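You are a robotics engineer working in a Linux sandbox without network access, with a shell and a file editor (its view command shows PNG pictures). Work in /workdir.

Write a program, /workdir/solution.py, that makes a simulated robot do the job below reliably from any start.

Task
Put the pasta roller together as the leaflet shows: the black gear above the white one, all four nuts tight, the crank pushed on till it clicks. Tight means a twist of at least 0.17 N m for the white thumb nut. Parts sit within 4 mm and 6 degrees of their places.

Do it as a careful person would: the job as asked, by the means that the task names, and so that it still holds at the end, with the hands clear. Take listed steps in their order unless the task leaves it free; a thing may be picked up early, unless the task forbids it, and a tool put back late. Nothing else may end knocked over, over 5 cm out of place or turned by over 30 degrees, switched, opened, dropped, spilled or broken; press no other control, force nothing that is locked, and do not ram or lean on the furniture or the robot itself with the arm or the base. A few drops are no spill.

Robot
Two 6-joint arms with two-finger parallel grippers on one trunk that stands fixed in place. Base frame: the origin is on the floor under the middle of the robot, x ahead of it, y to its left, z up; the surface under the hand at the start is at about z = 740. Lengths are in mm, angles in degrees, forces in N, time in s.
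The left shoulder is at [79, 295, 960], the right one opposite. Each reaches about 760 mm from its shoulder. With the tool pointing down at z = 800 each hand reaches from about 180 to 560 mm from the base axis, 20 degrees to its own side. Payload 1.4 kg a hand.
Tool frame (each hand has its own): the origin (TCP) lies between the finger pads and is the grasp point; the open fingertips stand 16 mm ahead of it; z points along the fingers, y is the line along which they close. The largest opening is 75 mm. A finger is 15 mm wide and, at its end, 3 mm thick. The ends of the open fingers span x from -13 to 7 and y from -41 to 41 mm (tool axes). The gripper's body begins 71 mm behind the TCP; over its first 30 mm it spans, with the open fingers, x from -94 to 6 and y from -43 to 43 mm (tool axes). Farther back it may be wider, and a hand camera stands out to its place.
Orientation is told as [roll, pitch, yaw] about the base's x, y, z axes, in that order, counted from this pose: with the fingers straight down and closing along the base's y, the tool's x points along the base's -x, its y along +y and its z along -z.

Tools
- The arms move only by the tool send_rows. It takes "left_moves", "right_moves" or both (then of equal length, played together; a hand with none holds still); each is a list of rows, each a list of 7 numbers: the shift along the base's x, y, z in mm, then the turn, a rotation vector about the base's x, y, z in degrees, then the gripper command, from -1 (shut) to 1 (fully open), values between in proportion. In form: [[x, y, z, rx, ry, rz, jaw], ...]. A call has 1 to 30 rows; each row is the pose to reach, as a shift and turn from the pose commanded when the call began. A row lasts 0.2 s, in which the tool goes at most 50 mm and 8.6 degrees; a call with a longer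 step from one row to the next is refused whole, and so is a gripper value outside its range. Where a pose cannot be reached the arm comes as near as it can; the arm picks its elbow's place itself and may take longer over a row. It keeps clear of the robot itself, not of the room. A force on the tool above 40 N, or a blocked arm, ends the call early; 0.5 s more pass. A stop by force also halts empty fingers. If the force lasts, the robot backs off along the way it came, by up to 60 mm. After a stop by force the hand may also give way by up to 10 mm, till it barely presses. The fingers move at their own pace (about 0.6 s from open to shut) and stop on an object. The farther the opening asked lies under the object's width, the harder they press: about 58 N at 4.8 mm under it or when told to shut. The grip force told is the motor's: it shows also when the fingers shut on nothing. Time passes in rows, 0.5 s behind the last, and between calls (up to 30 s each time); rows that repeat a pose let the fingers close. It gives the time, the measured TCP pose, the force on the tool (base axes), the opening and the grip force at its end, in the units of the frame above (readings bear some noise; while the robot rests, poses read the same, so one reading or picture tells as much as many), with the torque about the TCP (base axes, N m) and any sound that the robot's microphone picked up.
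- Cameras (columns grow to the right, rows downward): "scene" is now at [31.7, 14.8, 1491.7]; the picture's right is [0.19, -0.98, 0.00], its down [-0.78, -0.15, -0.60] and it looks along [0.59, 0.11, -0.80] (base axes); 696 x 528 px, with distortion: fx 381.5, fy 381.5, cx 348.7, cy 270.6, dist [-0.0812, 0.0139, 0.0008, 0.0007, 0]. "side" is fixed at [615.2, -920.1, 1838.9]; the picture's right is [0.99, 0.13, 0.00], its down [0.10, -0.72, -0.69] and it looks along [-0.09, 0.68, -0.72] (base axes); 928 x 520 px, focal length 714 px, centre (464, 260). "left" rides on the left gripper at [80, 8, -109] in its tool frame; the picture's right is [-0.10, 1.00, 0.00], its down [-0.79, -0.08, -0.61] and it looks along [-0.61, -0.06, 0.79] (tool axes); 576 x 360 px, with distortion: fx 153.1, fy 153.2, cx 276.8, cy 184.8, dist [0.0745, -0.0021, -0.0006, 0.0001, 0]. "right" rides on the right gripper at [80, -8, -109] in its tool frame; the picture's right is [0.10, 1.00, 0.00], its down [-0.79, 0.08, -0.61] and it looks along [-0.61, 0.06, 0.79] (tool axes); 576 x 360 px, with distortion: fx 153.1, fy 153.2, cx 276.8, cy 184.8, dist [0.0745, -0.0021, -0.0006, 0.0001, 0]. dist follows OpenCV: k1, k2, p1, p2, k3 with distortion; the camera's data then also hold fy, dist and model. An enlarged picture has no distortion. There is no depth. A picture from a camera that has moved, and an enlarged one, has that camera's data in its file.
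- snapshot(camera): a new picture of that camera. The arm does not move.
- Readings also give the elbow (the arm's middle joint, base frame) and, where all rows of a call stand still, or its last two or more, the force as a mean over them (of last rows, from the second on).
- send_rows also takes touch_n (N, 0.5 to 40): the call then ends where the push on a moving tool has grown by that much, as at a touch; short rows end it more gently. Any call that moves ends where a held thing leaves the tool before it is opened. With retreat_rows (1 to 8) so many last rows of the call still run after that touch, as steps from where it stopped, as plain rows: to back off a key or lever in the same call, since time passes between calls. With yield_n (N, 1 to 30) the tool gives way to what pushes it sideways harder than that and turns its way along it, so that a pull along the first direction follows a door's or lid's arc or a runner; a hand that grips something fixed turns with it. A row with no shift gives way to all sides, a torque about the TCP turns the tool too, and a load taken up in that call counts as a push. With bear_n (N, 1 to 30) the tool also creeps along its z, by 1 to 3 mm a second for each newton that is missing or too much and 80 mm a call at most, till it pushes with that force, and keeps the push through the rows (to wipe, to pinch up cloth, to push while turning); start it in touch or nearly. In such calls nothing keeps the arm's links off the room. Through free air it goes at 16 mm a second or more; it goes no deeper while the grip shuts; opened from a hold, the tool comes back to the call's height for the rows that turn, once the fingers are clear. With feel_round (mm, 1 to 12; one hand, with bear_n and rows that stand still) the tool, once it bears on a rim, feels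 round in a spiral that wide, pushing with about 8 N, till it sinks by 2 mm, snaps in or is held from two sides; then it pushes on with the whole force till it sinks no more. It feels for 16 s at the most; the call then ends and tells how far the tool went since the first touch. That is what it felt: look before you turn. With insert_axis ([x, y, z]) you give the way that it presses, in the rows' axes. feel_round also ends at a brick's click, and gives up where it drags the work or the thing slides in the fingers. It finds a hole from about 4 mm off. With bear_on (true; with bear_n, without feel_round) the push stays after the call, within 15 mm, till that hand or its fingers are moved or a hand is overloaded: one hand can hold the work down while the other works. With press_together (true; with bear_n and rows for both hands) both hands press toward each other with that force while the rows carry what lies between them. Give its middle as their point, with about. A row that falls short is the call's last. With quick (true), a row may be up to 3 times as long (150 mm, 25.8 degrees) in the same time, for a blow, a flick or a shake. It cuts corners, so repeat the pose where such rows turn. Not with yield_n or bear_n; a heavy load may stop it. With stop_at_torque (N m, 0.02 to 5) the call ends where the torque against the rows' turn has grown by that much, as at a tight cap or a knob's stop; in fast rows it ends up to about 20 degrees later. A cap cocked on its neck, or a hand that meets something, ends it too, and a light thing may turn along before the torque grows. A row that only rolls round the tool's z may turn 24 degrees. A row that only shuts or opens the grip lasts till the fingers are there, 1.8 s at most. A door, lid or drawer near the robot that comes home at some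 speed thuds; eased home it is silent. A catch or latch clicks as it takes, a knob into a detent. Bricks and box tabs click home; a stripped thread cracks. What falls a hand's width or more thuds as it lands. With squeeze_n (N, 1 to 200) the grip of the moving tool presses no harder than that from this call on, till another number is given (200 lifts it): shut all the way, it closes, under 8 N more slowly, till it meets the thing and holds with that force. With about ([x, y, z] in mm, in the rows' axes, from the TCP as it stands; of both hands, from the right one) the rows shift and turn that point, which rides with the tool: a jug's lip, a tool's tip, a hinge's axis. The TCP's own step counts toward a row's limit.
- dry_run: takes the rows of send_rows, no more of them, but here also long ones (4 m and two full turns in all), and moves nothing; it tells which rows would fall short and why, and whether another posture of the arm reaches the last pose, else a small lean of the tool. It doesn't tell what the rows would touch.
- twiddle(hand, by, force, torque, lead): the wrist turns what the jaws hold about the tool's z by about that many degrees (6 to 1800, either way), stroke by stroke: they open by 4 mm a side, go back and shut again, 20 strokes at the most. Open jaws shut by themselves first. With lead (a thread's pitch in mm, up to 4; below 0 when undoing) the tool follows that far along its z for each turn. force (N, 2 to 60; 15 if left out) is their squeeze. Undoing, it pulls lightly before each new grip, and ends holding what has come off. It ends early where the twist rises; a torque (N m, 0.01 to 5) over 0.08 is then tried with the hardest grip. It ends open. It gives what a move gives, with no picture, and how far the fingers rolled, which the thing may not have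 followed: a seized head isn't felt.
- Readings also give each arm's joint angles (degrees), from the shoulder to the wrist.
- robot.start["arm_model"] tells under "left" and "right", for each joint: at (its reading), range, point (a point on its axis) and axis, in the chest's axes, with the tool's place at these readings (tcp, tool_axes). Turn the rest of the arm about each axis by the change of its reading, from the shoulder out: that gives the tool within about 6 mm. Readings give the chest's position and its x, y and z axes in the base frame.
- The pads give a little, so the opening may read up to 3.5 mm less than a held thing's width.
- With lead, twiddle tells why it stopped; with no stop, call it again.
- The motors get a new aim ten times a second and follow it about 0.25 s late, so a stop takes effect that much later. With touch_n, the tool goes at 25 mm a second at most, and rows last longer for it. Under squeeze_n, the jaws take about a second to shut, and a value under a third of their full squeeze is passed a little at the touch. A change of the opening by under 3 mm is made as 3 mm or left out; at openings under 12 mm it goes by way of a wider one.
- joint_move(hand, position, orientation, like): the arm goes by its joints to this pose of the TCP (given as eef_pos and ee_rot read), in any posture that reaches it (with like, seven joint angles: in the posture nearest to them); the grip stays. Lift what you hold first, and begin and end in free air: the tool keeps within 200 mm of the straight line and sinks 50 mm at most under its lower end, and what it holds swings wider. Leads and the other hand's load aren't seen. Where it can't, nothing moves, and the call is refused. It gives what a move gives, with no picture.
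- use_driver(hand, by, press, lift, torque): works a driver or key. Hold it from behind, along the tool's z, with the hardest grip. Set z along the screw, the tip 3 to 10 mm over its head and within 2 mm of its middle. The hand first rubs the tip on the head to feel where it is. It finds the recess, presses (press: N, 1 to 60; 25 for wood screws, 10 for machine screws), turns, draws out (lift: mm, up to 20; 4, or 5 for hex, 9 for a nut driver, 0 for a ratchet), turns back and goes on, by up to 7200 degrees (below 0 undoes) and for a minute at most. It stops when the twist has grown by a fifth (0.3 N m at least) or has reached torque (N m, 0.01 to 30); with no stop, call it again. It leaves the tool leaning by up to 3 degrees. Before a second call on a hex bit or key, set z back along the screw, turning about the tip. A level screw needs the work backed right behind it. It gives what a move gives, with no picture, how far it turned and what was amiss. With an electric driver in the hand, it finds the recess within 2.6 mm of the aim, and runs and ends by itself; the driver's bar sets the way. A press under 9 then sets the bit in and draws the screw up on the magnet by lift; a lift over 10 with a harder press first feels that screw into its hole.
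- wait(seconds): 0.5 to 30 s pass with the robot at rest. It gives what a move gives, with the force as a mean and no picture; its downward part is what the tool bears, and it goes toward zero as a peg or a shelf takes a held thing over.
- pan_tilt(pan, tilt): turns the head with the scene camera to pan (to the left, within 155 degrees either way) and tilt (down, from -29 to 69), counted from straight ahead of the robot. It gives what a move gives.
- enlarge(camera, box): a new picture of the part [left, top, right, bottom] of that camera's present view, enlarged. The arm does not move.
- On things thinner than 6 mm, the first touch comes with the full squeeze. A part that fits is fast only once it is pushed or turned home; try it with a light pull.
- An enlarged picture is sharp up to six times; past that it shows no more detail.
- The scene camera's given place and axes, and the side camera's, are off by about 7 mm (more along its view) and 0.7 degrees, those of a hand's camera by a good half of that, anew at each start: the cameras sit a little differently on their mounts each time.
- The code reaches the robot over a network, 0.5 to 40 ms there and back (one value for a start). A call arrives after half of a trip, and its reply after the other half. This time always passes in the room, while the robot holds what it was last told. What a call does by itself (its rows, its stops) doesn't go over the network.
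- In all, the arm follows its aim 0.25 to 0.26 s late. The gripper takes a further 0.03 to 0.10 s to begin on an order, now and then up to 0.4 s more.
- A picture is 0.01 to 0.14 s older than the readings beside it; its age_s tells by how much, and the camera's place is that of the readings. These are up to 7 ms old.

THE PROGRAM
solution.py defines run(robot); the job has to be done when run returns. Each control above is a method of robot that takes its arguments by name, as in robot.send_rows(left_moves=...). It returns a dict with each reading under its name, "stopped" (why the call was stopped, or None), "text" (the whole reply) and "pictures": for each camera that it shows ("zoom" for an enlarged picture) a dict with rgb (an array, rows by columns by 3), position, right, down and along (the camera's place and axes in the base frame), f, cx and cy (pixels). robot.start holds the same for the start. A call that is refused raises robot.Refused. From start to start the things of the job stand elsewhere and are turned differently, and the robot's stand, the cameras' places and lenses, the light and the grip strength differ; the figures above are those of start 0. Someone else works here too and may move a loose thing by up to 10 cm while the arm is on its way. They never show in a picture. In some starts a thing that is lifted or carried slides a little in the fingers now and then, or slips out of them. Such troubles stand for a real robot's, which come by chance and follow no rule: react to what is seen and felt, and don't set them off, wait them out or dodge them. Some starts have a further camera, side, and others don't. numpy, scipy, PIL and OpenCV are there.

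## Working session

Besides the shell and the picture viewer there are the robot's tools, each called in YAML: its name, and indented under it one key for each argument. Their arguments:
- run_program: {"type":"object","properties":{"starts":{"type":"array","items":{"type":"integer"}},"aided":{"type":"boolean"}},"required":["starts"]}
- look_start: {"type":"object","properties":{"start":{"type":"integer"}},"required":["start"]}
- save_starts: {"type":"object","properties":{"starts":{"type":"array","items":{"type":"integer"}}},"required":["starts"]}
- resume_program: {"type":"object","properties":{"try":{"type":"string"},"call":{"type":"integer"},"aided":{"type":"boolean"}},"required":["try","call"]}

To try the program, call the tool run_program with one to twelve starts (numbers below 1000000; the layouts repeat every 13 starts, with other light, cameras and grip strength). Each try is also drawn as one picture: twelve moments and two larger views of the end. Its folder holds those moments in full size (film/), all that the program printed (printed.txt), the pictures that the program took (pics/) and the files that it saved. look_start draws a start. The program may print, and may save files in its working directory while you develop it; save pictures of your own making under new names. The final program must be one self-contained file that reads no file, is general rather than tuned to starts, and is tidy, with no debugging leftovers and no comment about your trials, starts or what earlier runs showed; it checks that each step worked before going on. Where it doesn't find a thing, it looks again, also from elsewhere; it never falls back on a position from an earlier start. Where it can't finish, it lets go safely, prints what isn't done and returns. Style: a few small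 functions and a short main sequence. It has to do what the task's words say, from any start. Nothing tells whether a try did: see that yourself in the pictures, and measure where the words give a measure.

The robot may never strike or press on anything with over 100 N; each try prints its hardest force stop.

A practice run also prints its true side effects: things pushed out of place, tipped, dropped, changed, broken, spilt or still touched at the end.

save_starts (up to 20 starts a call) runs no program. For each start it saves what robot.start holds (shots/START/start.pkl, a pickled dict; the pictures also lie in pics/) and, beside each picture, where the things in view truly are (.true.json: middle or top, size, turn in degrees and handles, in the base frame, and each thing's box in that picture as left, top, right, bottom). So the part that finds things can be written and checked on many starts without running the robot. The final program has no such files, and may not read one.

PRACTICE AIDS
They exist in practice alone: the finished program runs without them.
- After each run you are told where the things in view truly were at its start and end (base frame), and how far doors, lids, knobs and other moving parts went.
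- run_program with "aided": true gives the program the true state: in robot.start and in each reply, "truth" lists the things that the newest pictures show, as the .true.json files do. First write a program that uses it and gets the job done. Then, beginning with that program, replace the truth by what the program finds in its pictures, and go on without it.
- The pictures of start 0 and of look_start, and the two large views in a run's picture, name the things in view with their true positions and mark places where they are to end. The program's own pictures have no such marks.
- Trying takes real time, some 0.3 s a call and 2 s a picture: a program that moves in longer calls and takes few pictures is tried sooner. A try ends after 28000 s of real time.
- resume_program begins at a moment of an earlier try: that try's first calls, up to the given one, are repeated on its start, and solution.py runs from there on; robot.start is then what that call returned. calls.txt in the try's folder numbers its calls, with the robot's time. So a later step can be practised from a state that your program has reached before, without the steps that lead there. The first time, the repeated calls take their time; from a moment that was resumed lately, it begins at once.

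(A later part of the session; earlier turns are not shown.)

```bash
cd /workdir && wc -l src/*.py && cat src/h_job.py
```

```text
  125 src/a_kin.py
  142 src/b_shape.py
  131 src/c_parts.py
  246 src/d_vision.py
  138 src/e_bench.py
  210 src/f_arm.py
  136 src/g_plan.py
  421 src/h_job.py
  124 src/zdev.py
 1673 total


# ---------------------------------------------------------------- handling parts

WORK_PLACE = pose((335, 85, TABLE_Z), turn(-90 * Z))  # where both hands reach all over the frame
TRIES = 4
LOOKOUTS = [(0, -5, 120, 45, 0, 0), (0, 45, 48, 75, 0, 85), (-28, 25, 85, 62, 0, 0)]  # joint angles of the left arm
THREAD = 6  # how far a nut goes down from where its thread takes
FEET = 110  # how far the frame's feet are from its middle
# In the frame's axes: a part's place, for how many mm before it the fit is close, after how many of them the part has
# surely entered, and the axes whose z leads out of it
Seat = namedtuple("Seat", "name place depth sunk axes", defaults=[2.5, np.eye(3)])
SEATS = [Seat("tray", (0, 0, 13.6), 4.3),
         *[Seat("feed table", (0, y, 13.6), 8.5) for y in (60, -60)],
         *[Seat("block", (x, 0, 46.1), 69) for x in (-80, 80)], Seat("white roller", (0, 0, 73.1), 22),
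         *[Seat("block", (x, 0, 80.1), 35) for x in (-80, 80)], Seat("black roller", (0, 0, 107.1), 22),
         *[Seat("bridge", (x, 0, 115), 22) for x in (-80, 80)],
         *[Seat("nut", (x, y, 131), 6) for x in (-80, 80) for y in (25, -25)],
         Seat("crank", (94.5, 0, 105.9), 15, 6, turn(90 * Y))]


class Berth:
    """A part on its way into a seat. Offsets are in the seat's axes, counted from its mouth."""

    def __init__(self, frame, seat, move):
        self.frame, self.seat, (self.part, self.arm, self.grip) = frame, seat, move[:3]
        self.trim, self.lean, self.drag = 0 * Z, 0 * Z, 1.0
        self.goal = Body(None, inverse(frame.pose) @ move.goal, frame)

    def outward(self, offset):
        return self.frame.pose[:3, :3] @ self.seat.axes @ offset

    def gap(self):
        return (self.part.pose - self.goal.pose)[:3, 3] @ self.outward(np.eye(3)) - self.seat.depth * Z

    def part_at(self, offset):
        at = self.goal.pose
        return pose(at[:3, 3] + self.outward(offset + self.seat.depth * Z), turn(self.outward(self.lean)) @ at[:3, :3])

    def tool_at(self, offset):
        return self.part_at(offset + self.trim) @ inverse(self.part.local)

    def go(self, *offsets, pace, push=0 * Z):
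        self.arm.glide(*map(self.tool_at, offsets), pace=pace, push=self.outward(push))

    def hover(self, offset):
        """Brings the part before the seat, and learns by how much the arm has to aim beside it."""
        for _ in range(3):
            self.go(offset + 5 * Z, offset, pace=6)
            miss = (offset - self.gap()) * (X + Y)
            self.trim = np.clip(self.trim + 0.6 * miss, -4, 4)
            if length(miss) < 1.8:
                return

    def slide_in(self, attempt):
        """Sets the part on the rim of its seat and slides it across; tells whether it has dropped in."""
        if self.gap()[2] > 3 or length(self.gap()[:2]) > 3.5:
            self.hover(5 * Z)
            self.go(-3 * Z, pace=4)
        for sweep in range(5):
            aside, height = self.gap() * (X + Y), self.gap()[2]
            if height < -self.seat.sunk or sweep == 4 or length(aside) > 6:
                return height < -self.seat.sunk and length(aside) < 5
            across = unit(0.35 * attempt * spokes(Z, 4)[sweep] - aside)
            self.go(aside + (length(aside) + 1.5) * across + (min(height, 0) - 2) * Z, pace=1.5, push=self.drag * across - 4 * Z)
            self.drag = np.clip(self.drag + 0.15 * (1.5 - self.gap() @ across), 0, 5)

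    def toe_in(self, attempt):
        """Sets a flat part on the rim of its seat, dips a corner in, slides that into the seat's corner and levels
        the part; tells whether it has dropped in."""
        corner = (X + Y) * SIGNS[attempt % 2]
        self.go(7 * Z - 5 * corner, pace=6)
        self.go(-3 * Z - 5 * corner, pace=4, push=-2 * Z)
        rim, self.lean = self.gap()[2], np.cross(Z, corner) * [4, 2.5, 0]
        self.go(-3 * Z - 5 * corner, pace=8, push=-2 * Z)
        self.go(-3 * Z + 3 * corner, pace=2.5, push=2.5 * corner - 2 * Z)
        self.lean = 0 * Z
        self.go(-7 * Z + 2 * corner, pace=8, push=1.5 * corner - 2 * Z)
        dropped = rim - self.gap()[2] > self.seat.depth - 1.1
        if dropped:
            self.part.local = inverse(self.arm.tool.pose) @ self.goal.pose
        return dropped

    def press(self, rocking):
        """Pushes the part down its seat, rocking it with so many N."""
        home = -self.seat.depth * Z
        if rocking:
            pushes = [self.outward(rocking * (0.6 * spoke - Z)) for spoke in spokes(Z, 12)]
            self.arm.play(self.arm.joints_at(np.array([self.tool_at(home + 2 * spoke) for spoke in spokes(Z, 12)])), np.array(pushes))
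        self.go(home, pace=12, push=-4 * Z)

    def is_home(self):
        """Whether the part is so far in that it will settle in its place."""
        return self.gap()[2] + self.seat.depth < 1.5 + self.seat.depth / 9 and length(self.gap()[:2]) < 3.5

    def snap_on(self):
        """Pushes the part on, harder and harder, till it is heard to click."""
        arm = self.arm
        for force in (10, 14, 17, 20, 23):
            if "snap" in arm.heard:
                break
            with suppress(Setback):
                arm.play([arm.joints_at(self.tool_at(self.gap() * Z - 2 * Z))] * 2, self.outward(-force * Z))
        if "snap" not in arm.heard:
            raise Setback(f"the {self.part.name} does not click")


def post_gaps(at):
    """The ways that the frame's two near posts still have to go."""
    posts = [middle for middle, _, _ in KINDS["frame"].pinches]
    return (apply(WORK_PLACE, posts) - apply(at, posts)) * (X + Y)


def towed(frame, post, mats):
    """The poses that the frame takes by itself while one post is drawn, till it is there or something is in the way."""
    way = [frame.pose]
    while len(way) < 80:
        at, gaps = way[-1], post_gaps(way[-1])
        pull, lever = gaps[post] - 0.3 * gaps[1 - post], at[:3, :3] @ KINDS["frame"].pinches[post][0]
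        spin = np.degrees(np.cross(lever, 3 * unit(pull))[2] / FEET ** 2)
        after = Body(frame.shape, pose(at[:3, 3] + 3 * unit(pull), turn(spin * Z) @ at[:3, :3]))
        if length(pull) < 3 or turn_of(at @ inverse(WORK_PLACE))[2] * np.sign(spin) > 30 \
                or clearance([after], mats) < min(clearance([frame], mats) - 1, 3):
            break
        way.append(after.pose)
    return way[1:]


def next_tow(arms, frame, things):
    """The move by one post that brings the frame nearest to the work place, and the frame's way."""
    mats = [thing for thing in things if thing.name == "mat"]
    ways = [towed(frame, post, mats) for post in (0, 1)]
    tows = [(post, way[:count]) for post, way in enumerate(ways) for count in range(len(way), 2, -8)]
    for post, way in sorted(tows, key=lambda tow: np.square(post_gaps(tow[1][-1])).sum()):
        if move := best_move(arms, frame, grips(frame, [KINDS["frame"].pinches[post]]), way[-1:], things):
            return move, way
    raise Setback("no way to draw the frame nearer")


class Job:
    def __init__(self, robot):
        self.arms = [Arm(robot, "left", 1), Arm(robot, "right", -1)]
        for arm in self.arms:
            arm.prepare()
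        self.bench = Bench(robot)
        self.robot, self.things = robot, self.bench.things
        self.frame = self.handled = self.origin = self.berth = None

    def get_bearings(self):
        """Finds the things, and lets each hand see its side of the bench."""
        self.bench.survey()
        self.frame, = self.bench.all("frame")
        if self.frame.pose[1, 0] > 0:
            self.frame.local = self.frame.local @ turned(180 * Z)
        for arm in self.arms[::-1]:
            self.use(arm)
            mat = min(self.bench.all("mat"), key=lambda thing: length(thing.middle - arm.shoulder[:3, 3]))
            x, y, _ = mat.middle - arm.shoulder[:3, 3]
            for posture in LOOKOUTS:
                arm.travel(arm.mirrored(posture) + np.eye(6)[0] * np.degrees(np.arctan2(y, x)), self.things)
                self.look(arm, mat)

    def look(self, arm, thing, points=None, slack=2):
        """Measures where the hand is beside a thing, and how a part sits in the hand."""
        view = arm.see(thing.vertices if points is None else points)
        near = [other for other in self.things if other not in (thing, arm.held) and length(other.middle - thing.middle) < 200]
        loose = {thing: lying(thing, slack, 50 * slack / length(thing.shape.half))}
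        if slack > 2:
            Fit([view], [thing], loose, near + arm.bodies()[:3]).seek(6)
        arm.locate(view, [thing, *near], loose)
        return view

    def use(self, arm):
        """Takes the other hand out of the way."""
        for other in self.arms:
            if other is not arm and np.abs(other.q - other.rest).max() > 5:
                other.travel(other.rest, self.things)

    def take(self, move):
        """Shuts a hand on a part."""
        part, arm, grip = move[:3]
        self.handled = part
        self.use(arm)
        hovers = (grip.tool @ pose(-back * Z) for back in range(25, 200, 5))
        hover = next(at for at in hovers if clearance(hand_bodies(Body(None, part.pose @ at), grip.width - 4), [part]) > 15)
        arm.jaw = opening(grip.width, True)
        arm.travel(arm.joints_at(part.pose @ hover), self.things)
        self.look(arm, part)
        arm.descend(part.pose @ hover @ pose(8 * Z), part.pose @ grip.tool)
        arm.grip(0)
        if not max(grip.width - 4.5, 1) < arm.width < grip.width + 5:
            raise Setback(f"the fingers missed the {part.name}")
        arm.held, arm.heard, self.origin = part, "", part.pose
        part.put_on(arm.tool)
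        part.local[1, 3] += (inverse(grip.tool) - part.local)[1] @ grip.tool[:, 3]

    def let_go(self, arm):
        arm.relax()
        part, width, arm.held = arm.held, arm.width, None
        part.put_on(None)
        arm.jaw = opening(width + 1, False)
        arm.send([arm.read])
        aways = (arm.tool.pose @ pose(-back * Z) for back in range(15, 200, 5))
        arm.glide(next(at for at in aways if clearance(hand_bodies(Body(None, at), width - 4), [part]) > 8), pace=25)

    def fetch_frame(self, near_enough=18):
        """Draws the frame to the work place, by one post after the other."""
        frame, pull = self.frame, 17
        for _ in range(10):
            if length(post_gaps(frame.pose)).max() < near_enough:
                return
            move, way = next_tow(self.arms, frame, self.things)
            self.take(move)
            arm, post = move.arm, inverse(frame.local)
            ahead = unit((way[-1] @ post - arm.tool.pose)[:3, 3])
            with suppress(Setback):
                arm.follow(arm.joints_at(np.array(way) @ post), pace=15, push=pull * ahead + 4 * Z)
            self.let_go(arm)
            frame.local = lain(frame, TABLE_Z)
            arm.take_up()
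            self.look(arm, frame, slack=10)
            pull = np.clip(pull + ((way[-1] - frame.pose) @ post)[:3, 3] @ ahead / 12, 8, 19)
        raise Setback("the frame does not come nearer")

    def put(self, arm, goal):
        """Sets the held part down."""
        part = arm.held
        tool = goal @ inverse(part.local)
        arm.travel(arm.joints_at(pose(14 * Z) @ tool), self.things)
        arm.glide(pose(-1.5 * Z) @ tool, pace=5, push=-2 * Z)
        self.let_go(arm)
        part.local = lain(part, apply(goal, part.shape.vertices)[:, 2].min())
        self.look(arm, part, slack=4)

    def rake(self, part):
        """Draws a part nearer with the fingertips."""
        arm = min(self.arms, key=lambda arm: length(part.middle - arm.shoulder[:3, 3]))
        self.handled = part
        self.use(arm)
        tool, outward = rake_pose(arm, part)
        arm.jaw = min(0.55 * np.ptp(part.vertices @ tool[:3, 1]), 75)
        arm.travel(arm.joints_at(pose(25 * Z - 10 * outward) @ tool), self.things)
        self.look(arm, part)
        tool, outward = rake_pose(arm, part)
        pull = rake_pull(arm, part, outward, self.things)
        arm.descend(pose(18 * Z) @ tool, tool)
        arm.glide(pose(pull - 12 * outward - 2 * Z) @ tool, pose(pull + 18 * Z) @ tool, pace=15)
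        part.local = pose(pull) @ part.local
        self.look(arm, part, slack=10)

    def search_seat(self, berth):
        """Looks whether a lost part lies in or on its seat."""
        self.use(berth.arm)
        berth.arm.travel(berth.arm.joints_at(berth.part_at(14 * Z) @ berth.grip.tool @ pose(-25 * Z)), self.things)
        view = self.watch(berth)
        poses = [berth.part_at(offset) for offset in (-berth.seat.depth * Z, 0 * Z, *8 * spokes(Z, 4))]
        score, seen = max((self.inspect(berth, view, at) for at in poses), key=lambda result: result[0])
        if score > 0.55:
            self.things.append(seen)

    def search(self, seat):
        """Looks for a missing part with the hands' cameras: at its seat, and around the frame."""
        if self.berth and self.berth.seat is seat:
            self.search_seat(self.berth)
        for arm in self.arms:
            if seat.name in self.bench.missing():
                self.use(arm)
                arm.travel(arm.mirrored(LOOKOUTS[1]), self.things)
                self.look(arm, self.frame)
                places = apply(self.frame.pose, [(0, 130, 4), (-130 * arm.side, 100, 4), (-130 * arm.side, -20, 4)])
                self.bench.find(seat.name, [Area(arm.see(around(place, 70)), place, 80) for place in places], 0.55, True)

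    def choose(self, seat):
        """The way to bring a loose part to its seat. A part that lies awkwardly is first put handy."""
        if seat.name in self.bench.missing():
            self.search(seat)
        parts = sorted((part for part in self.bench.all(seat.name) if not part.carrier), key=lambda part: part.middle[0])
        if not parts:
            raise Setback(f"no {seat.name} to be seen")
        goals = [self.frame.pose @ pose(seat.place) @ turned(twin) for twin in KINDS[seat.name].twins]
        entry = self.frame.pose[:3, :3] @ seat.axes @ (seat.depth * Z)
        for _ in range(5):
            if move := direct_move(self.arms, parts[0], goals, self.things, entry):
                return move
            moves = (handier_move(self.arms, part, goals, self.things, entry) or righting_move(self.arms, part, self.things)
                     for part in parts if clearance([part], parts[:1]) < 20)
            if move := next(filter(None, moves), None):
                self.take(move)
                self.put(move.arm, move.goal)
            else:
                self.rake(parts[0])
        raise Setback(f"no way to take the {seat.name}")

    def watch(self, berth):
        """Measures where the hand is before a seat, and where the part is as long as it shows well."""
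        mouth = apply(berth.part_at(0 * Z), berth.part.shape.middle)
        view = self.look(berth.arm, self.frame, np.vstack([apply(berth.part.pose if berth.arm.held else berth.goal.pose, berth.part.shape.vertices), mouth + 45 * spokes(Z, 8)]), 1)
        if berth.arm.held and berth.gap()[2] > -8 and berth.part.name != "tray":
            berth.arm.measure_hold(view, self.things)
        return view

    def insert(self, berth):
        enter = berth.toe_in if berth.part.name == "tray" else berth.slide_in
        for attempt in range(6):
            self.watch(berth)
            if enter(attempt):
                for rocking in (0, 6):
                    berth.press(rocking)
                    if not berth.is_home():
                        self.watch(berth)
                    if berth.is_home():
                        return
            if berth.gap()[2] < -berth.seat.sunk:
                berth.go(berth.gap() * (X + Y) + 10 * Z, pace=12)
        raise Setback(f"the {berth.part.name} does not go in")

    def mount(self, seat):
        self.fetch_frame(40)
        move = self.choose(seat)
        berth = self.berth = Berth(self.frame, seat, move)
        self.take(move)
        if seat.name == "tray":  # the frame will hide it
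            move.arm.glide(pose(20 * Z) @ move.arm.tool.pose, pace=12)
            move.arm.measure_hold(move.arm.see(move.part.vertices), self.things)
        berth.arm.travel(berth.arm.joints_at(berth.tool_at(14 * Z)), self.things)
        self.insert(berth)
        if seat.name == "crank":
            berth.snap_on()
        self.let_go(berth.arm)
        if seat.name != "crank" and not self.confirm(berth):
            berth.part.put_on(None)
            raise Setback(f"the {seat.name} does not sit in its place")

    def inspect(self, berth, view, at):
        """Fits the free part to a view, beginning at this pose; gives how well it shows, and where."""
        part = Body(berth.part.shape, at, name=berth.part.name)
        others = [thing for thing in self.things if thing is not berth.part] + berth.arm.bodies()[:3]
        fit = Fit([view], [part], {part: leeway([2, 2, 3, 3, 3, 3])}, others).seek()
        return fit.score() * (not looks_red(view, part)), part

    def confirm(self, berth, lower=0):
        """Looks whether a part that was let go sits in its seat."""
        view, place = self.watch(berth), pose(-lower * Z) @ berth.goal.local
        berth.part.carrier, berth.part.local = self.frame, place
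        score, seen = self.inspect(berth, view, berth.part.pose)
        aside = length(np.cross(unit(seen.middle - view.camera.pose[:3, 3]), seen.middle - berth.part.middle))
        log('CONFIRM', seen.name, '%.2f' % score, int(10 * aside), difference(berth.part.pose, seen.pose))
        return score > 0.4 and aside < 3.2

    def tighten(self, berth):
        """Screws a nut down, stroke by stroke, till it takes the twist."""
        arm = berth.arm
        circle = np.array([pose(berth.seat.place + 14.5 * Z, turn(-spin * Z) @ DOWN) @ pose(-X) for spin in range(0, 360, 10)])
        first = np.abs(arm.joints_at(self.frame.pose @ circle)[:, 5] - 109).argmin()
        stroke = np.roll(circle, -first, axis=0)[:22]
        self.use(arm)
        arm.jaw = 35
        arm.travel(arm.joints_at(self.frame.pose @ pose(32 * Z) @ stroke[0]), self.things)
        self.watch(berth)
        arm.descend(self.frame.pose @ pose(22 * Z) @ stroke[0], self.frame.pose @ stroke[0])
        if not any(arm.twist(self.frame.pose @ stroke) for _ in range(18)):
            raise Setback("the nut does not get tight")
        arm.glide(pose(25 * Z) @ arm.tool.pose, pace=25, squeeze_n=200)
        if not self.confirm(berth, THREAD):
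            raise Setback("the nut is not down")

    def assemble(self, seat):
        self.persist(self.mount, seat)
        if seat.name == "nut":
            self.persist(self.tighten, self.berth)

    def clear_hand(self, arm):
        """Puts back what a hand holds, and takes it out of the way."""
        part = arm.held
        arm.note(self.robot.wait(seconds=0.5))
        arm.take_up()
        if part is self.frame:
            self.let_go(arm)
        elif part and arm.width > 1.5:
            if self.berth and self.berth.part is part and length(self.berth.gap()) < 30:
                self.berth.go(10 * Z, pace=12)
            self.put(arm, self.origin)
        elif part:
            arm.held = None
            part.put_on(None)
        elif arm.jaw == 0:
            arm.grip(arm.width + 10)
        arm.travel(arm.rest, self.things)

    def persist(self, step, *arguments):
        """Does a step; after a setback it clears the hands, looks over the bench and tries again."""
        for attempt in range(TRIES):
            try:
                if attempt:
                    for arm in self.arms:
                        self.clear_hand(arm)
                    self.bench.review(self.handled)
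                return step(*arguments)
            except (Setback, self.robot.Refused):
                if attempt == TRIES - 1:
                    raise

    def withdraw(self):
        for arm in self.arms:
            for _ in range(TRIES):
                with suppress(Setback, self.robot.Refused):
                    self.clear_hand(arm)
                    break


def run(robot):
    job, to_fit = Job(robot), list(SEATS)
    try:
        job.persist(job.get_bearings)
        job.persist(job.fetch_frame)
        while to_fit:
            job.assemble(to_fit[0])
            del to_fit[0]
    except (Setback, robot.Refused) as setback:
        print(f"Not finished: {setback}. Still to fit: {', '.join(seat.name for seat in to_fit)}.")
    job.withdraw()
```

```bash
cd /workdir && cat src/g_plan.py
```

```text
# ---------------------------------------------------------------- choosing how to take a part

TIP = 16  # how far the fingertips stand ahead of the grasp point
LEANS = range(-30, 31, 6)
SPOTS = [np.array([x, y, TABLE_Z]) for x, y in [(310, -320), (310, -210), (290, -100), (320, 300), (320, 400), (310, 500)]]
Grip = namedtuple("Grip", "tool depth width cost")  # the tool's pose in the part's axes, and how far below the top it is
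Move = namedtuple("Move", "part arm grip goal cost")


def tilt_of(tools):
    return np.degrees(np.arccos(np.clip(-tools[..., 2, 2], -1, 1)))


def opening(width, taking):
    return min(width + (14 + 0.2 * width if taking else 6), 75)


def grips(part, pinches, leans=(0,), most_tilt=52):
    """The ways to take a part from above, with the fingertips clear of what it lies on."""
    floor, top, found = part.vertices[:, 2].min() + 1.5, part.vertices[:, 2].max() - 4, []
    for (rank, (middle, axis, width)), way, roll in product(enumerate(pinches), SIGNS, range(-174, 181, 6)):
        ahead = turn(roll * axis) @ unit(np.cross(axis, np.cross(axis, Z + 1e-6 * X)))
        square = pose(middle, np.c_[np.cross(way * axis, ahead), way * axis, ahead])
        for lean in leans if tilt_of(part.pose @ square) < most_tilt else ():
            tool = square @ turned(lean * X)
            at = part.pose @ tool
            spread, shut = (apply(at, list(product((-3, 7), (-half, half), [TIP])))[:, 2] for half in (width / 2 + 8, width / 2))
            least, most = max((spread.min() - floor) / at[2, 2], 0), (shut.max() - top) / at[2, 2]
            found += [Grip(tool @ pose(-back * Z), max(top - at[2, 3] - back, 0), width, 0.5 * tilt_of(at) + rank + 2 * abs(lean) + 0.4 * back)
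                      for back in np.arange(least, min(max(least, 12) + 0.1, most), 4) if tilt_of(at) < most_tilt]
    return found


def reach_cost(arm, tools):
    """How awkward these poses are for an arm; infinite where it can't reach them."""
    q = arm.joints_at(tools)
    spare = np.minimum(q - JOINT_RANGE[0], JOINT_RANGE[1] - q) - [0, 0, 7, 1, 1, 1]
    cost = np.maximum(1 - spare / [10, 10, 25, 5, 10, 8], 0) @ [10, 10, 16, 8, 10, 8]
    return np.where(spare.min(-1) < 0, np.inf, cost)


def move_costs(arms, at, ways, goals, entry):
    """For each arm, goal and grip, how awkward it is to bring a part from this pose down into the goal."""
    tools = np.array([grip.tool for grip in ways])
    takes, puts = at @ tools, np.array(goals)[:, None] @ tools
    plain = [grip.cost for grip in ways] + 0.7 * tilt_of(puts)
    ends = np.array([takes, takes @ [pose(-(30 + grip.depth) * Z) for grip in ways]]), np.array([puts, pose(entry + 15 * unit(entry)) @ puts])
    return np.array([plain + sum(reach_cost(arm, end).max(0) for end in ends) for arm in arms])


def best_move(arms, part, ways, goals, things, entry=Z):
    """The least awkward way to bring a part to one of the goals, with room for the hand; None if there is none."""
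    if not (ways and goals):
        return None
    costs, best, least = move_costs(arms, part.pose, ways, goals, entry), None, np.inf
    others = FURNITURE + [thing for thing in things if thing is not part]

    @lru_cache(None)
    def room(k, goal=None):
        at = part.pose if goal is None else goals[goal]
        hand = hand_bodies(Body(None, at @ ways[k].tool), opening(ways[k].width, goal is None))
        return min(clearance(hand, others), clearance(hand if goal is None else hand[2:], [Body(part.shape, at)]))

    for index in np.argsort(costs, axis=None)[:3000]:
        arm, goal, k = np.unravel_index(index, costs.shape)
        if costs.flat[index] >= least:
            break
        if room(k) > 0.8 and room(k, goal) > 0.8:
            cost = costs.flat[index] + 1.5 * max(5 - room(k), 5 - room(k, goal), 0)
            if cost < least:
                best, least = Move(part, arms[arm], ways[k], goals[goal], cost), cost
    return best


def fitting_grips(part):
    return grips(part, KINDS[part.name].pinches, most_tilt=3 if part.name == "nut" else 52)


def direct_move(arms, part, goals, things, entry):
    """The way to take a part straight to its place, if there is one."""
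    return best_move(arms, part, fitting_grips(part), goals, things, entry)


def free_stands(part, rests, others):
    """The part as it would lie in these ways on the free spots."""
    stands = [Body(part.shape, pose(spot) @ stance(part.shape, rest, spin), name=part.name)
              for spot, rest, spin in product(SPOTS, rests, range(0, 360, 30))]
    return [stand for stand in stands if clearance([stand], others) > 15]


def handier_move(arms, part, goals, things, entry):
    """A good way to set a part down on a free spot from where it can be taken straight to its place."""
    kind, others, moves = KINDS[part.name], [thing for thing in things if thing is not part], {}
    rest = max((twin for twin in kind.twins if tuple(twin) in kind.rests), key=lambda twin: turn(twin)[2] @ part.pose[2, :3])
    ways, stands = grips(part, kind.pinches, LEANS), free_stands(part, [rest], others)
    if not (ways and stands):
        return None
    onward_ways = fitting_grips(stands[0])
    hopes = move_costs(arms, part.pose, ways, [stand.pose for stand in stands], Z).min((0, 2))
    hopes += [move_costs(arms, stand.pose, onward_ways, goals, entry).min() + length(stand.middle - part.middle) / 25 for stand in stands]
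    for k in np.argsort(hopes):
        if hopes[k] < np.inf and len(moves) < 3 and (move := best_move(arms, part, ways, [stands[k].pose], things)) \
                and (onward := best_move(arms, stands[k], onward_ways, goals, others, entry)):
            moves[move.cost + onward.cost] = move
    return moves[min(moves)] if moves else None


def righting_move(arms, part, things):
    """A way to lay a part on its side, if it is upside down."""
    rests = [(90, 0, 0), (-90, 0, 0)] if part.pose[2, 2] < -0.5 and (90, 0, 0) in KINDS[part.name].rests else []
    stands = free_stands(part, rests, [thing for thing in things if thing is not part])
    return best_move(arms, part, grips(part, KINDS[part.name].pinches), [stand.pose for stand in stands], things)


def rake_pose(arm, part):
    """The tool's pose with the fingertips behind a part, and the direction in which they stand from it."""
    outward = max([*part.pose[:3, :3].T, *-part.pose[:3, :3].T], key=lambda axis: axis[:2] @ (part.middle - arm.shoulder[:3, 3])[:2])
    sideways, depth, height = np.cross(Z, outward), np.ptp(part.vertices @ outward), np.ptp(part.vertices[:, 2])
    for tilt in range(10, 51, 4):
        axes = turn(-tilt * sideways) @ np.c_[-outward, sideways, -Z]
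        tips = part.middle + (depth / 2 + height * np.tan(np.radians(tilt)) + 5) * outward + (1.5 - height / 2) * Z
        tool = pose(tips, axes) @ pose((-7, 0, -TIP))
        if reach_cost(arm, tool) < 8:
            return tool, outward
    raise Setback(f"the {part.name} is out of reach")


def rake_pull(arm, part, outward, things):
    """The shift that brings a part within easy reach, as far as the way is free."""
    others, pull = [thing for thing in things if thing is not part and thing.name != "mat"], 0 * Z
    while length((part.middle + pull - arm.shoulder[:3, 3])[:2]) > 505 and length(pull) < 130 \
            and clearance([Body(part.shape, pose(pull - 5 * outward) @ part.pose)], others) > min(15, clearance([part], others) - 2):
        pull = pull - 5 * outward
    return pull
```

```bash
cd /workdir && cat src/e_bench.py src/f_arm.py
```

```text
# ---------------------------------------------------------------- the bench, as the head's camera sees it

CRADLE = 4.5  # by how much their cradle raises the rollers
GROUNDS = ("frame", "mat")  # the things that others lie on
PLACES = [(x, y) for x in (590, 310) for y in (400, 130, -140, -340, 600)]
Area = namedtuple("Area", "view centre reach")


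def around(centre, reach):
    return centre + list(product((-reach, reach), (-reach, reach), (0, 70)))


def stance(shape, rest, spin):
    """The pose of a shape that lies in this way with its middle over the origin."""
    at = turned(spin * Z) @ turned(rest) @ pose(-shape.middle)
    return pose(-apply(at, shape.vertices)[:, 2].min() * Z) @ at


def lain(body, floor):
    """The pose of a body once it has come to lie flat on the floor."""
    up = max([*body.pose[:3, :3].T, *-body.pose[:3, :3].T], key=lambda axis: axis[2])
    at = pose(body.middle) @ turned(np.degrees(np.cross(up, Z))) @ pose(-body.middle) @ body.pose
    return pose((floor - apply(at, body.shape.vertices)[:, 2].min()) * Z) @ at


def looks_red(view, body):
    insides = np.vstack([(corners + corners.mean(0)) / 2 for corners in body.shape.corners])
    red, green, _ = view.sample(view.project(apply(body.pose, insides))).T
    return np.mean(red > 2 * green) > 0.5


def colours_match(view, body):
    """Whether only the frame is red, and a roller shows teeth of its colour at the right end."""
    if "roller" not in body.name:
        return body.name == "frame" or not looks_red(view, body)
    rings = [apply(body.pose, x * X + 17 * spokes(X, 80)) for x in (-100, 0, 100)]
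    gear, drum, bare = (np.log(view.sample(view.project(ring)).sum(1) + 30) for ring in rings)
    toothed = np.percentile(np.abs(np.diff(gear)), 65) > 1.3 * np.percentile(np.abs(np.diff(bare)), 65)
    return toothed and (np.median(gear) < np.median(drum) - 0.5) == ("black" in body.name)


class Bench:
    """The things on the table."""

    def __init__(self, robot):
        robot.pan_tilt(pan=10, tilt=55)
        picture = robot.snapshot(camera="scene")["pictures"]["scene"]
        self.robot, self.things = robot, []
        self.whole = View(picture, Body(None, camera_pose(picture), name="scene"))

    def all(self, name):
        return [thing for thing in self.things if thing.name == name]

    def floor(self, point):
        """The height of the table, the mat or the machine below this point."""
        supports = [thing for thing in self.things if thing.name in GROUNDS or thing.carrier in self.things]
        falls = [thing.shape.cast(apply(inverse(thing.pose), point), -thing.pose[2:3, :3])[0][0] for thing in supports]
        return max([TABLE_Z] + [point[2] - fall for fall in falls])

    def area(self, place, reach, height=4):
        """A view of what lies so high over the table around a place."""
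        centre = np.array([*place[:2], TABLE_Z + height])
        return Area(self.whole.enlarged(self.robot, around(centre, reach + 30), 0), centre, reach)

    def candidate(self, view, name, at):
        """A thing of this kind fitted to the view near this pose, and how well it shows there."""
        body = Body(KINDS[name].shape, at, name=name)
        sight, foot = body.middle - view.camera.pose[:3, 3], body.vertices[:, 2].min()
        floor = TABLE_Z if name in GROUNDS else self.floor([*body.middle[:2], foot + 15]) + CRADLE * ("roller" in name)
        body.local = pose(sight / sight[2] * (floor - foot)) @ at
        fit = Fit([view], [body], {body: lying(body, 4, 2.5)}, self.things).seek(1)
        shown = sum(len(o.points) for o in fit.outlines) / max(len(Outline(view, body).points), 1)
        return fit.score() * min(1, shown / 0.7) * colours_match(view, body) * view.shows(body.vertices).mean(), body

    def find(self, name, areas, least, toppled=False):
        """Adds the missing things of a kind that show at least so well in these areas."""
        kind, candidates, found = KINDS[name], [], []
        rests = kind.rests if toppled else [UPRIGHT]
        stances = [stance(kind.shape, rest, spin) for rest in rests for spin in range(0, kind.rests[rest], 6)]
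        for area in areas:
            poses = guesses(*area, kind.shape, stances, 2 * kind.count + 2 * len(rests))
            candidates += [self.candidate(area.view, name, at) for at in poses]
        for score, body in sorted(candidates, key=lambda candidate: -candidate[0]):
            rivals = [thing for thing in self.things if (thing.name == "mat") == (name == "mat") and name != "frame"]
            apart = all(length(body.middle - rival.middle) > 1.5 * body.shape.half[:2].min() for rival in rivals)
            if name in self.missing() and score > least and apart and clearance([body], rivals) > -2:
                found.append(body)
                self.things.append(body)
        return found

    def missing(self):
        return [name for name, kind in KINDS.items() if len(self.all(name)) < kind.count]

    def survey(self):
        """Finds the frame and the mats, sets the camera right by them, and then finds the parts."""
        self.things.clear()
        overview, areas = self.whole.enlarged(self.robot, list(product((250, 750), (-400, 650), [TABLE_Z])), 0), []
        for name in GROUNDS:
            found = self.find(name, [Area(overview, np.array([500, y, TABLE_Z]), 200) for y in (-170, 130, 430)], 0.45)
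            if not found:
                raise Setback(f"no {name} to be seen")
            areas += [self.area(thing.middle, 145) for thing in found]
            loose = {self.whole.camera: leeway([5, 5, 10, 0.7, 0.7, 0.7]), **{t: lying(t, 30, 5) for t in self.things}}
            Fit([area.view for area in areas], self.things, loose).refine((8, 5, 3, 1.8, 1.0))
        self.complete(areas[1:])

    def complete(self, areas, toppled=False):
        """Looks for the missing things in these areas, and then all over the table and on top of the machine."""
        for name in self.missing():
            self.find(name, areas, 0.6, toppled)
        if self.missing():
            areas = [self.area(place, 150) for place in PLACES] + [self.area(frame.middle, 110, 88) for frame in self.all("frame")]
        for name in self.missing():
            self.find(name, areas, 0.5, toppled)

    def find_again(self, thing):
        """Looks for a large thing around the place where it was last."""
        self.things.remove(thing)
        for body in self.find(thing.name, [self.area(thing.middle, 170, 0)], 0.45):
            thing.local = min([body.pose @ turned(twin) for twin in HALF_TURNS], key=lambda twin: stride(twin, thing.pose))
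            self.things.remove(body)
        self.things.append(thing)

    def review(self, doubtful):
        """Looks whether the loose things still lie where they did, and for those that do not."""
        areas = []
        for thing in [thing for thing in self.things if not thing.carrier]:
            if all(length((thing.middle - area.centre)[:2]) > 130 for area in areas):
                areas.append(self.area(thing.middle, 145))
            nearest = min(areas, key=lambda area: length(thing.middle - area.centre))
            gone = Fit([nearest.view], [thing], {thing: lying(thing, 3, 2)}, self.things).seek().score() < 0.5
            if thing.name not in GROUNDS and (gone or thing is doubtful):
                self.things.remove(thing)
            elif gone:
                self.find_again(thing)
        self.complete(areas, toppled=True)


# ---------------------------------------------------------------- an arm

STIFFNESS = np.radians([80e3, 80e3, 80e3, 10e3, 10e3, 10e3])  # of the joints, in N mm for a degree
TRAIL = np.array([0.22, 0.12, 0.15, 0.3, 0.35, 0.4])  # how far friction holds each joint back
LOADED = np.array([0, 2.5, 2.5, 0.3, 0.3, 0])  # and how much more under the arm's weight, as N at the tool
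PLAY = np.array([0.13, 0.03, 0.03, 0, 0, 0])
TIGHT = 0.4  # N m as the wrist reads them: the twist that the nuts need, and the joints' own friction on top
# How far off the readings may be: at the joints, at the shoulder, at the tool, and at the tool in one posture alone
MISREADINGS = np.repeat([4, 15, 1.3, 3, 0.4, 1.2, 0.25], [6, 3, 3, 3, 3, 3, 3])


class Arm:
    """Keeps track of where a hand truly is, and takes it to true poses in spite of its soft joints."""

    def __init__(self, robot, name, side):
        self.robot, self.name, self.side, self.shoulder = robot, name, side, pose((60, 300 * side, 960))
        self.rest = self.mirrored((45, -2, 100, 82, 0, 0))
        self.errors, self.doubt = np.zeros(24), np.diag(MISREADINGS ** 2)
        self.friction, self.sides, self.jaw = np.ones(6), np.zeros(6), 75
        self.tool, self.held, self.heard = Body(None, pose()), None, ""
        self.aim = self.read = self.reading(robot.start)
        self.note(robot.start)
        picture = robot.start["pictures"][name]
        self.mount = inverse(self.shoulder @ chain(self.read)[0]) @ camera_pose(picture)
        self.whole = View(picture, Body(None, self.mount, self.tool, name))

    def mirrored(self, q):
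        """This arm's counterpart of the left arm's joint angles."""
        return np.multiply(q, [self.side, 1.0, 1, 1, self.side, self.side])

    def reading(self, reply):
        axes = Rotation.from_euler("xyz", reply[self.name + "_ee_rot"], degrees=True).as_matrix() @ DOWN
        return joints_for(inverse(self.shoulder) @ pose(reply[self.name + "_eef_pos"], axes))

    def note(self, reply):
        self.reply, self.width = reply, reply[self.name + "_grip_width"]
        self.note_joints(self.reading(reply))

    def note_joints(self, read):
        kept = np.repeat([1, np.exp(-np.abs(read - self.read).sum() / 100 - 0.005)], [18, 6])
        self.errors, self.doubt = self.errors * kept, self.doubt * np.outer(kept, kept) + np.diag(MISREADINGS ** 2 * (1 - kept ** 2))
        self.read, self.q = read, read - PLAY * self.sides
        self.tool.local = self.tool_at(self.q)

    def see(self, points):
        """An enlarged view from the hand, once the arm has stopped swaying."""
        self.note(self.robot.wait(seconds=0.5))
        return self.whole.enlarged(self.robot, points, 35)

    def tool_at(self, q, change=0):
        joints, shoulder, tool, here = (self.errors + change).reshape(4, 6)
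        return nudged(nudged(nudged(self.shoulder, shoulder) @ chain(q + joints)[0], tool), here)

    def joints_at(self, tools):
        joints, shoulder, tool, here = self.errors.reshape(4, 6)
        return joints_for(inverse(nudged(self.shoulder, shoulder)) @ tools @ inverse(nudged(nudged(pose(), tool), here))) - joints

    def locate(self, view, seen, loose):
        """Corrects the hand's pose by a view of things, if the first of them shows well."""
        expected = self.tool.pose
        slopes = np.array([difference(expected, self.tool_at(self.q, 0.1 * change)) / 0.1 for change in np.eye(24)]).T
        spread = slopes @ self.doubt @ slopes.T
        fit = Fit([view], seen, {self.tool: spread, **loose}, [b for b in self.bodies() if b.shape is not CAMERA_MOUNT]).seek()
        if fit.score(seen[0]) < 0.4:
            fit.restore(fit.priors)
            raise Setback(f"the {seen[0].name} does not show where it was")
        gain = self.doubt @ slopes.T @ np.linalg.inv(spread)
        self.errors = self.errors + gain @ difference(expected, self.tool.pose)
        self.doubt = self.doubt - gain @ (spread - np.linalg.inv(fit.hessian)[:6, :6]) @ gain.T
        self.errors[18:] += difference(self.tool_at(self.q), self.tool.pose)

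    def measure_hold(self, view, others):
        """Finds how the held part sits between the fingers, also if it has slid."""
        part, begin, results = self.held, self.held.local, []
        for spreads, handicap in (([1, 0.5, 2, 1.2, 3, 1], 0), ([5, 0.5, 6, 1.2, 10, 1], 0.08)):
            part.local = begin
            fit = Fit([view], [part], {part: leeway(spreads, part, self.tool.pose)}, others + self.bodies()[:3]).seek()
            results.append((fit.score() - handicap, part.local))
        score, part.local = max(results, key=lambda result: result[0])
        if score < 0.35:
            part.local = begin
            raise Setback(f"the {part.name} does not show in the hand")

    def bodies(self, tool=None):
        """The hand and what it holds, as they are or would be at this pose."""
        carrier = self.tool if tool is None else Body(None, tool)
        return hand_bodies(carrier, self.width) + ([Body(self.held.shape, self.held.local, carrier)] if self.held else [])

    def send(self, aims, **options):
        """Commands these joint angles, one for a row."""
        for first in range(0, len(aims), 30):
            begin, *stops = [chain(aim)[0] for aim in [self.aim, *aims[first:first + 30]]]
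            rows = [np.r_[at[:3, 3] - begin[:3, 3], turn_of(at @ inverse(begin)), self.jaw / 37.5 - 1].tolist() for at in stops]
            self.note(self.robot.send_rows(**{self.name + "_moves": rows}, **options))
            self.heard += self.reply["text"].partition("heard:")[2].partition("\n")[0]
            self.aim, stopped = aims[first + len(rows) - 1], self.reply["stopped"]
            if stopped:
                self.aim = self.read
                raise Setback(stopped)
            if "out of reach" in self.reply["text"]:
                self.take_up()
                raise Setback("a pose was out of reach")

    def take_up(self):
        """Makes the pose that is read the commanded one."""
        with suppress(self.robot.Refused):
            reply = self.robot.joint_move(hand=self.name, position=self.reply[self.name + "_eef_pos"],
                                          orientation=self.reply[self.name + "_ee_rot"])
            self.aim = self.read
            self.note(reply)

    def strain(self, q, force):
        """By how much the joints give way under a force at the tool."""
        tool, points, axes = chain(q + self.errors[:6])
        return np.cross(axes, tool[:3, 3] - points) @ force / STIFFNESS

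    def play(self, stops, push=0 * Z, **options):
        """Goes through these joint angles, one for a row, and pushes on what it meets with this force."""
        aims, limit = [self.aim], 145 if options.get("quick") else 48
        pushes = np.broadcast_to(push + (KINDS[self.held.name].weight if self.held else 0) * Z, (len(stops), 3))
        for before, q, force in zip([self.q, *stops], stops, pushes):
            self.sides = np.clip(self.sides + (q - before) / 0.1, -1, 1)
            trail = self.friction * (TRAIL + LOADED * np.abs(self.strain(q, Z)))
            aim = np.clip(q + (trail + PLAY) * self.sides + self.strain(q, force), *JOINT_RANGE)
            aims += list(np.linspace(aims[-1], aim, int(stride(chain(aims[-1])[0], chain(aim)[0]) / limit) + 2)[1:])
        self.send(aims[1:], **options)
        if not (self.held or push.any() or options) and len(stops) > 3:
            steady = (stops[-1] - stops[-4]) * self.sides > 1
            self.friction = np.clip(self.friction + 0.25 * steady * np.clip((stops[-1] - self.q) * self.sides / trail, -0.6, 0.6), 0.5, 2)

    def follow(self, *legs, pace=42, ease=2.5, **options):
        """Goes along lists of joint angles, at a pace in mm for a row, easing in and out of each over so many rows."""
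        stops = [self.q]
        for leg in legs:
            way = np.clip([stops[-1], *leg], *JOINT_RANGE)
            tools = [chain(q)[0] for q in way]
            gone = np.cumsum([0] + [max(stride(a, b), 5 * swing, 1e-6) for a, b, swing in zip(tools, tools[1:], np.abs(np.diff(way, axis=0)).max(1))])
            count = int(gone[-1] / pace + min(ease, gone[-1] / 2, np.sqrt(gone[-1])) + 1)
            speeds = np.minimum(np.minimum(np.arange(count) + 1, np.arange(count)[::-1] + 0.6), ease)
            stops += list(np.transpose([np.interp(np.cumsum(speeds) / speeds.sum() * gone[-1], gone, angles) for angles in way.T]))
        self.play(stops[1:], **options)

    def glide(self, *tools, **options):
        """Goes straight from pose to pose."""
        self.follow(*[self.joints_at(np.array(between(a, b, 10))) for a, b in zip([self.tool.pose, *tools], tools)], **options)

    def descend(self, over, tool):
        """Comes down on a pose, and again with a better aim if the hand stops beside it."""
        aim = tool
        for _ in range(3):
            self.glide(over, aim, pace=20)
            miss = (tool - self.tool.pose)[:3, 3]
            if length(miss @ tool[:3, :3] / [3, 3, 1.8]) < 1:
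                return
            aim = pose(0.8 * np.clip(miss, -4, 4)) @ aim
            over = pose(12 * unit((over - tool)[:3, 3])) @ aim

    def travel(self, goal, things):
        """Goes to these joint angles, over whatever is in the way."""
        obstacles = FURNITURE + [thing for thing in things if thing is not self.held]
        for level in range(TABLE_Z + 30, TABLE_Z + 300, 20):
            up, over = (raised(q, level - self.tool_at(q)[2, 3]) for q in (self.q, goal))
            way = np.linspace(up, over, int(np.abs(over - up).sum() / 6) + 2)
            if all(clearance(self.bodies(self.tool_at(q)), obstacles) > 14 for q in way):
                break
        self.follow(np.linspace(self.q, up, 4), way, np.linspace(over, goal, 4), pace=60 if self.held else 80, ease=4.5, quick=True)

    def grip(self, width, **options):
        self.jaw = min(width, 75)
        self.send([self.aim], **options)

    def twist(self, stroke):
        """Grips a nut, turns it along these poses and lets go; tells whether it is tight."""
        way, tight = self.joints_at(stroke), False
        self.follow(way[np.abs(way[:, 5] - self.q[5]).argmin()::-1], pace=135, quick=True)
        self.grip(0, squeeze_n=45)
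        if not 19 < self.width < 27:
            raise Setback("the fingers missed the nut")
        with suppress(Setback):
            self.follow(way[1:], pace=135, quick=True, push=-2 * Z, stop_at_torque=TIGHT)
        if self.reply["stopped"] or self.reply[self.name + "_moment"][2] > TIGHT / 2:
            self.grip(0)
            tight = self.resists()
            self.relax()
        self.grip(35)
        return tight

    def resists(self):
        """Whether what the fingers hold stands a tight twist, put on in small steps."""
        begin = self.tool.pose
        for angle in range(6, 25, 6):
            log('TWIST', angle, self.reply[self.name + "_moment"][2], '%.1f %.1f' % (self.read[5], self.aim[5]), self.width)
            if self.reply[self.name + "_moment"][2] < TIGHT:
                with suppress(Setback):
                    self.play([self.joints_at(begin @ turned(angle * Z))])
        return self.reply[self.name + "_moment"][2] >= TIGHT

    def relax(self):
        """Stops pushing."""
        count = int(stride(chain(self.aim)[0], chain(self.read)[0]) / 22) + 1
        self.send([self.read + (self.aim - self.read) * (k / count) ** 2 for k in reversed(range(count))])

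    def prepare(self):
        """Goes out of the head's view, and learns from the fingers' outlines where the hand's camera sits."""
        self.take_up()
        self.travel(self.rest, [])
        view = self.see(apply(self.tool.pose, [(-10, -55, -35), (-10, 55, -35), (0, 0, 10)]))
        Fit([view], self.bodies()[:2], {view.camera: leeway([3.5, 3.5, 4.5, 0.35, 0.35, 0.35])}).seek()
```

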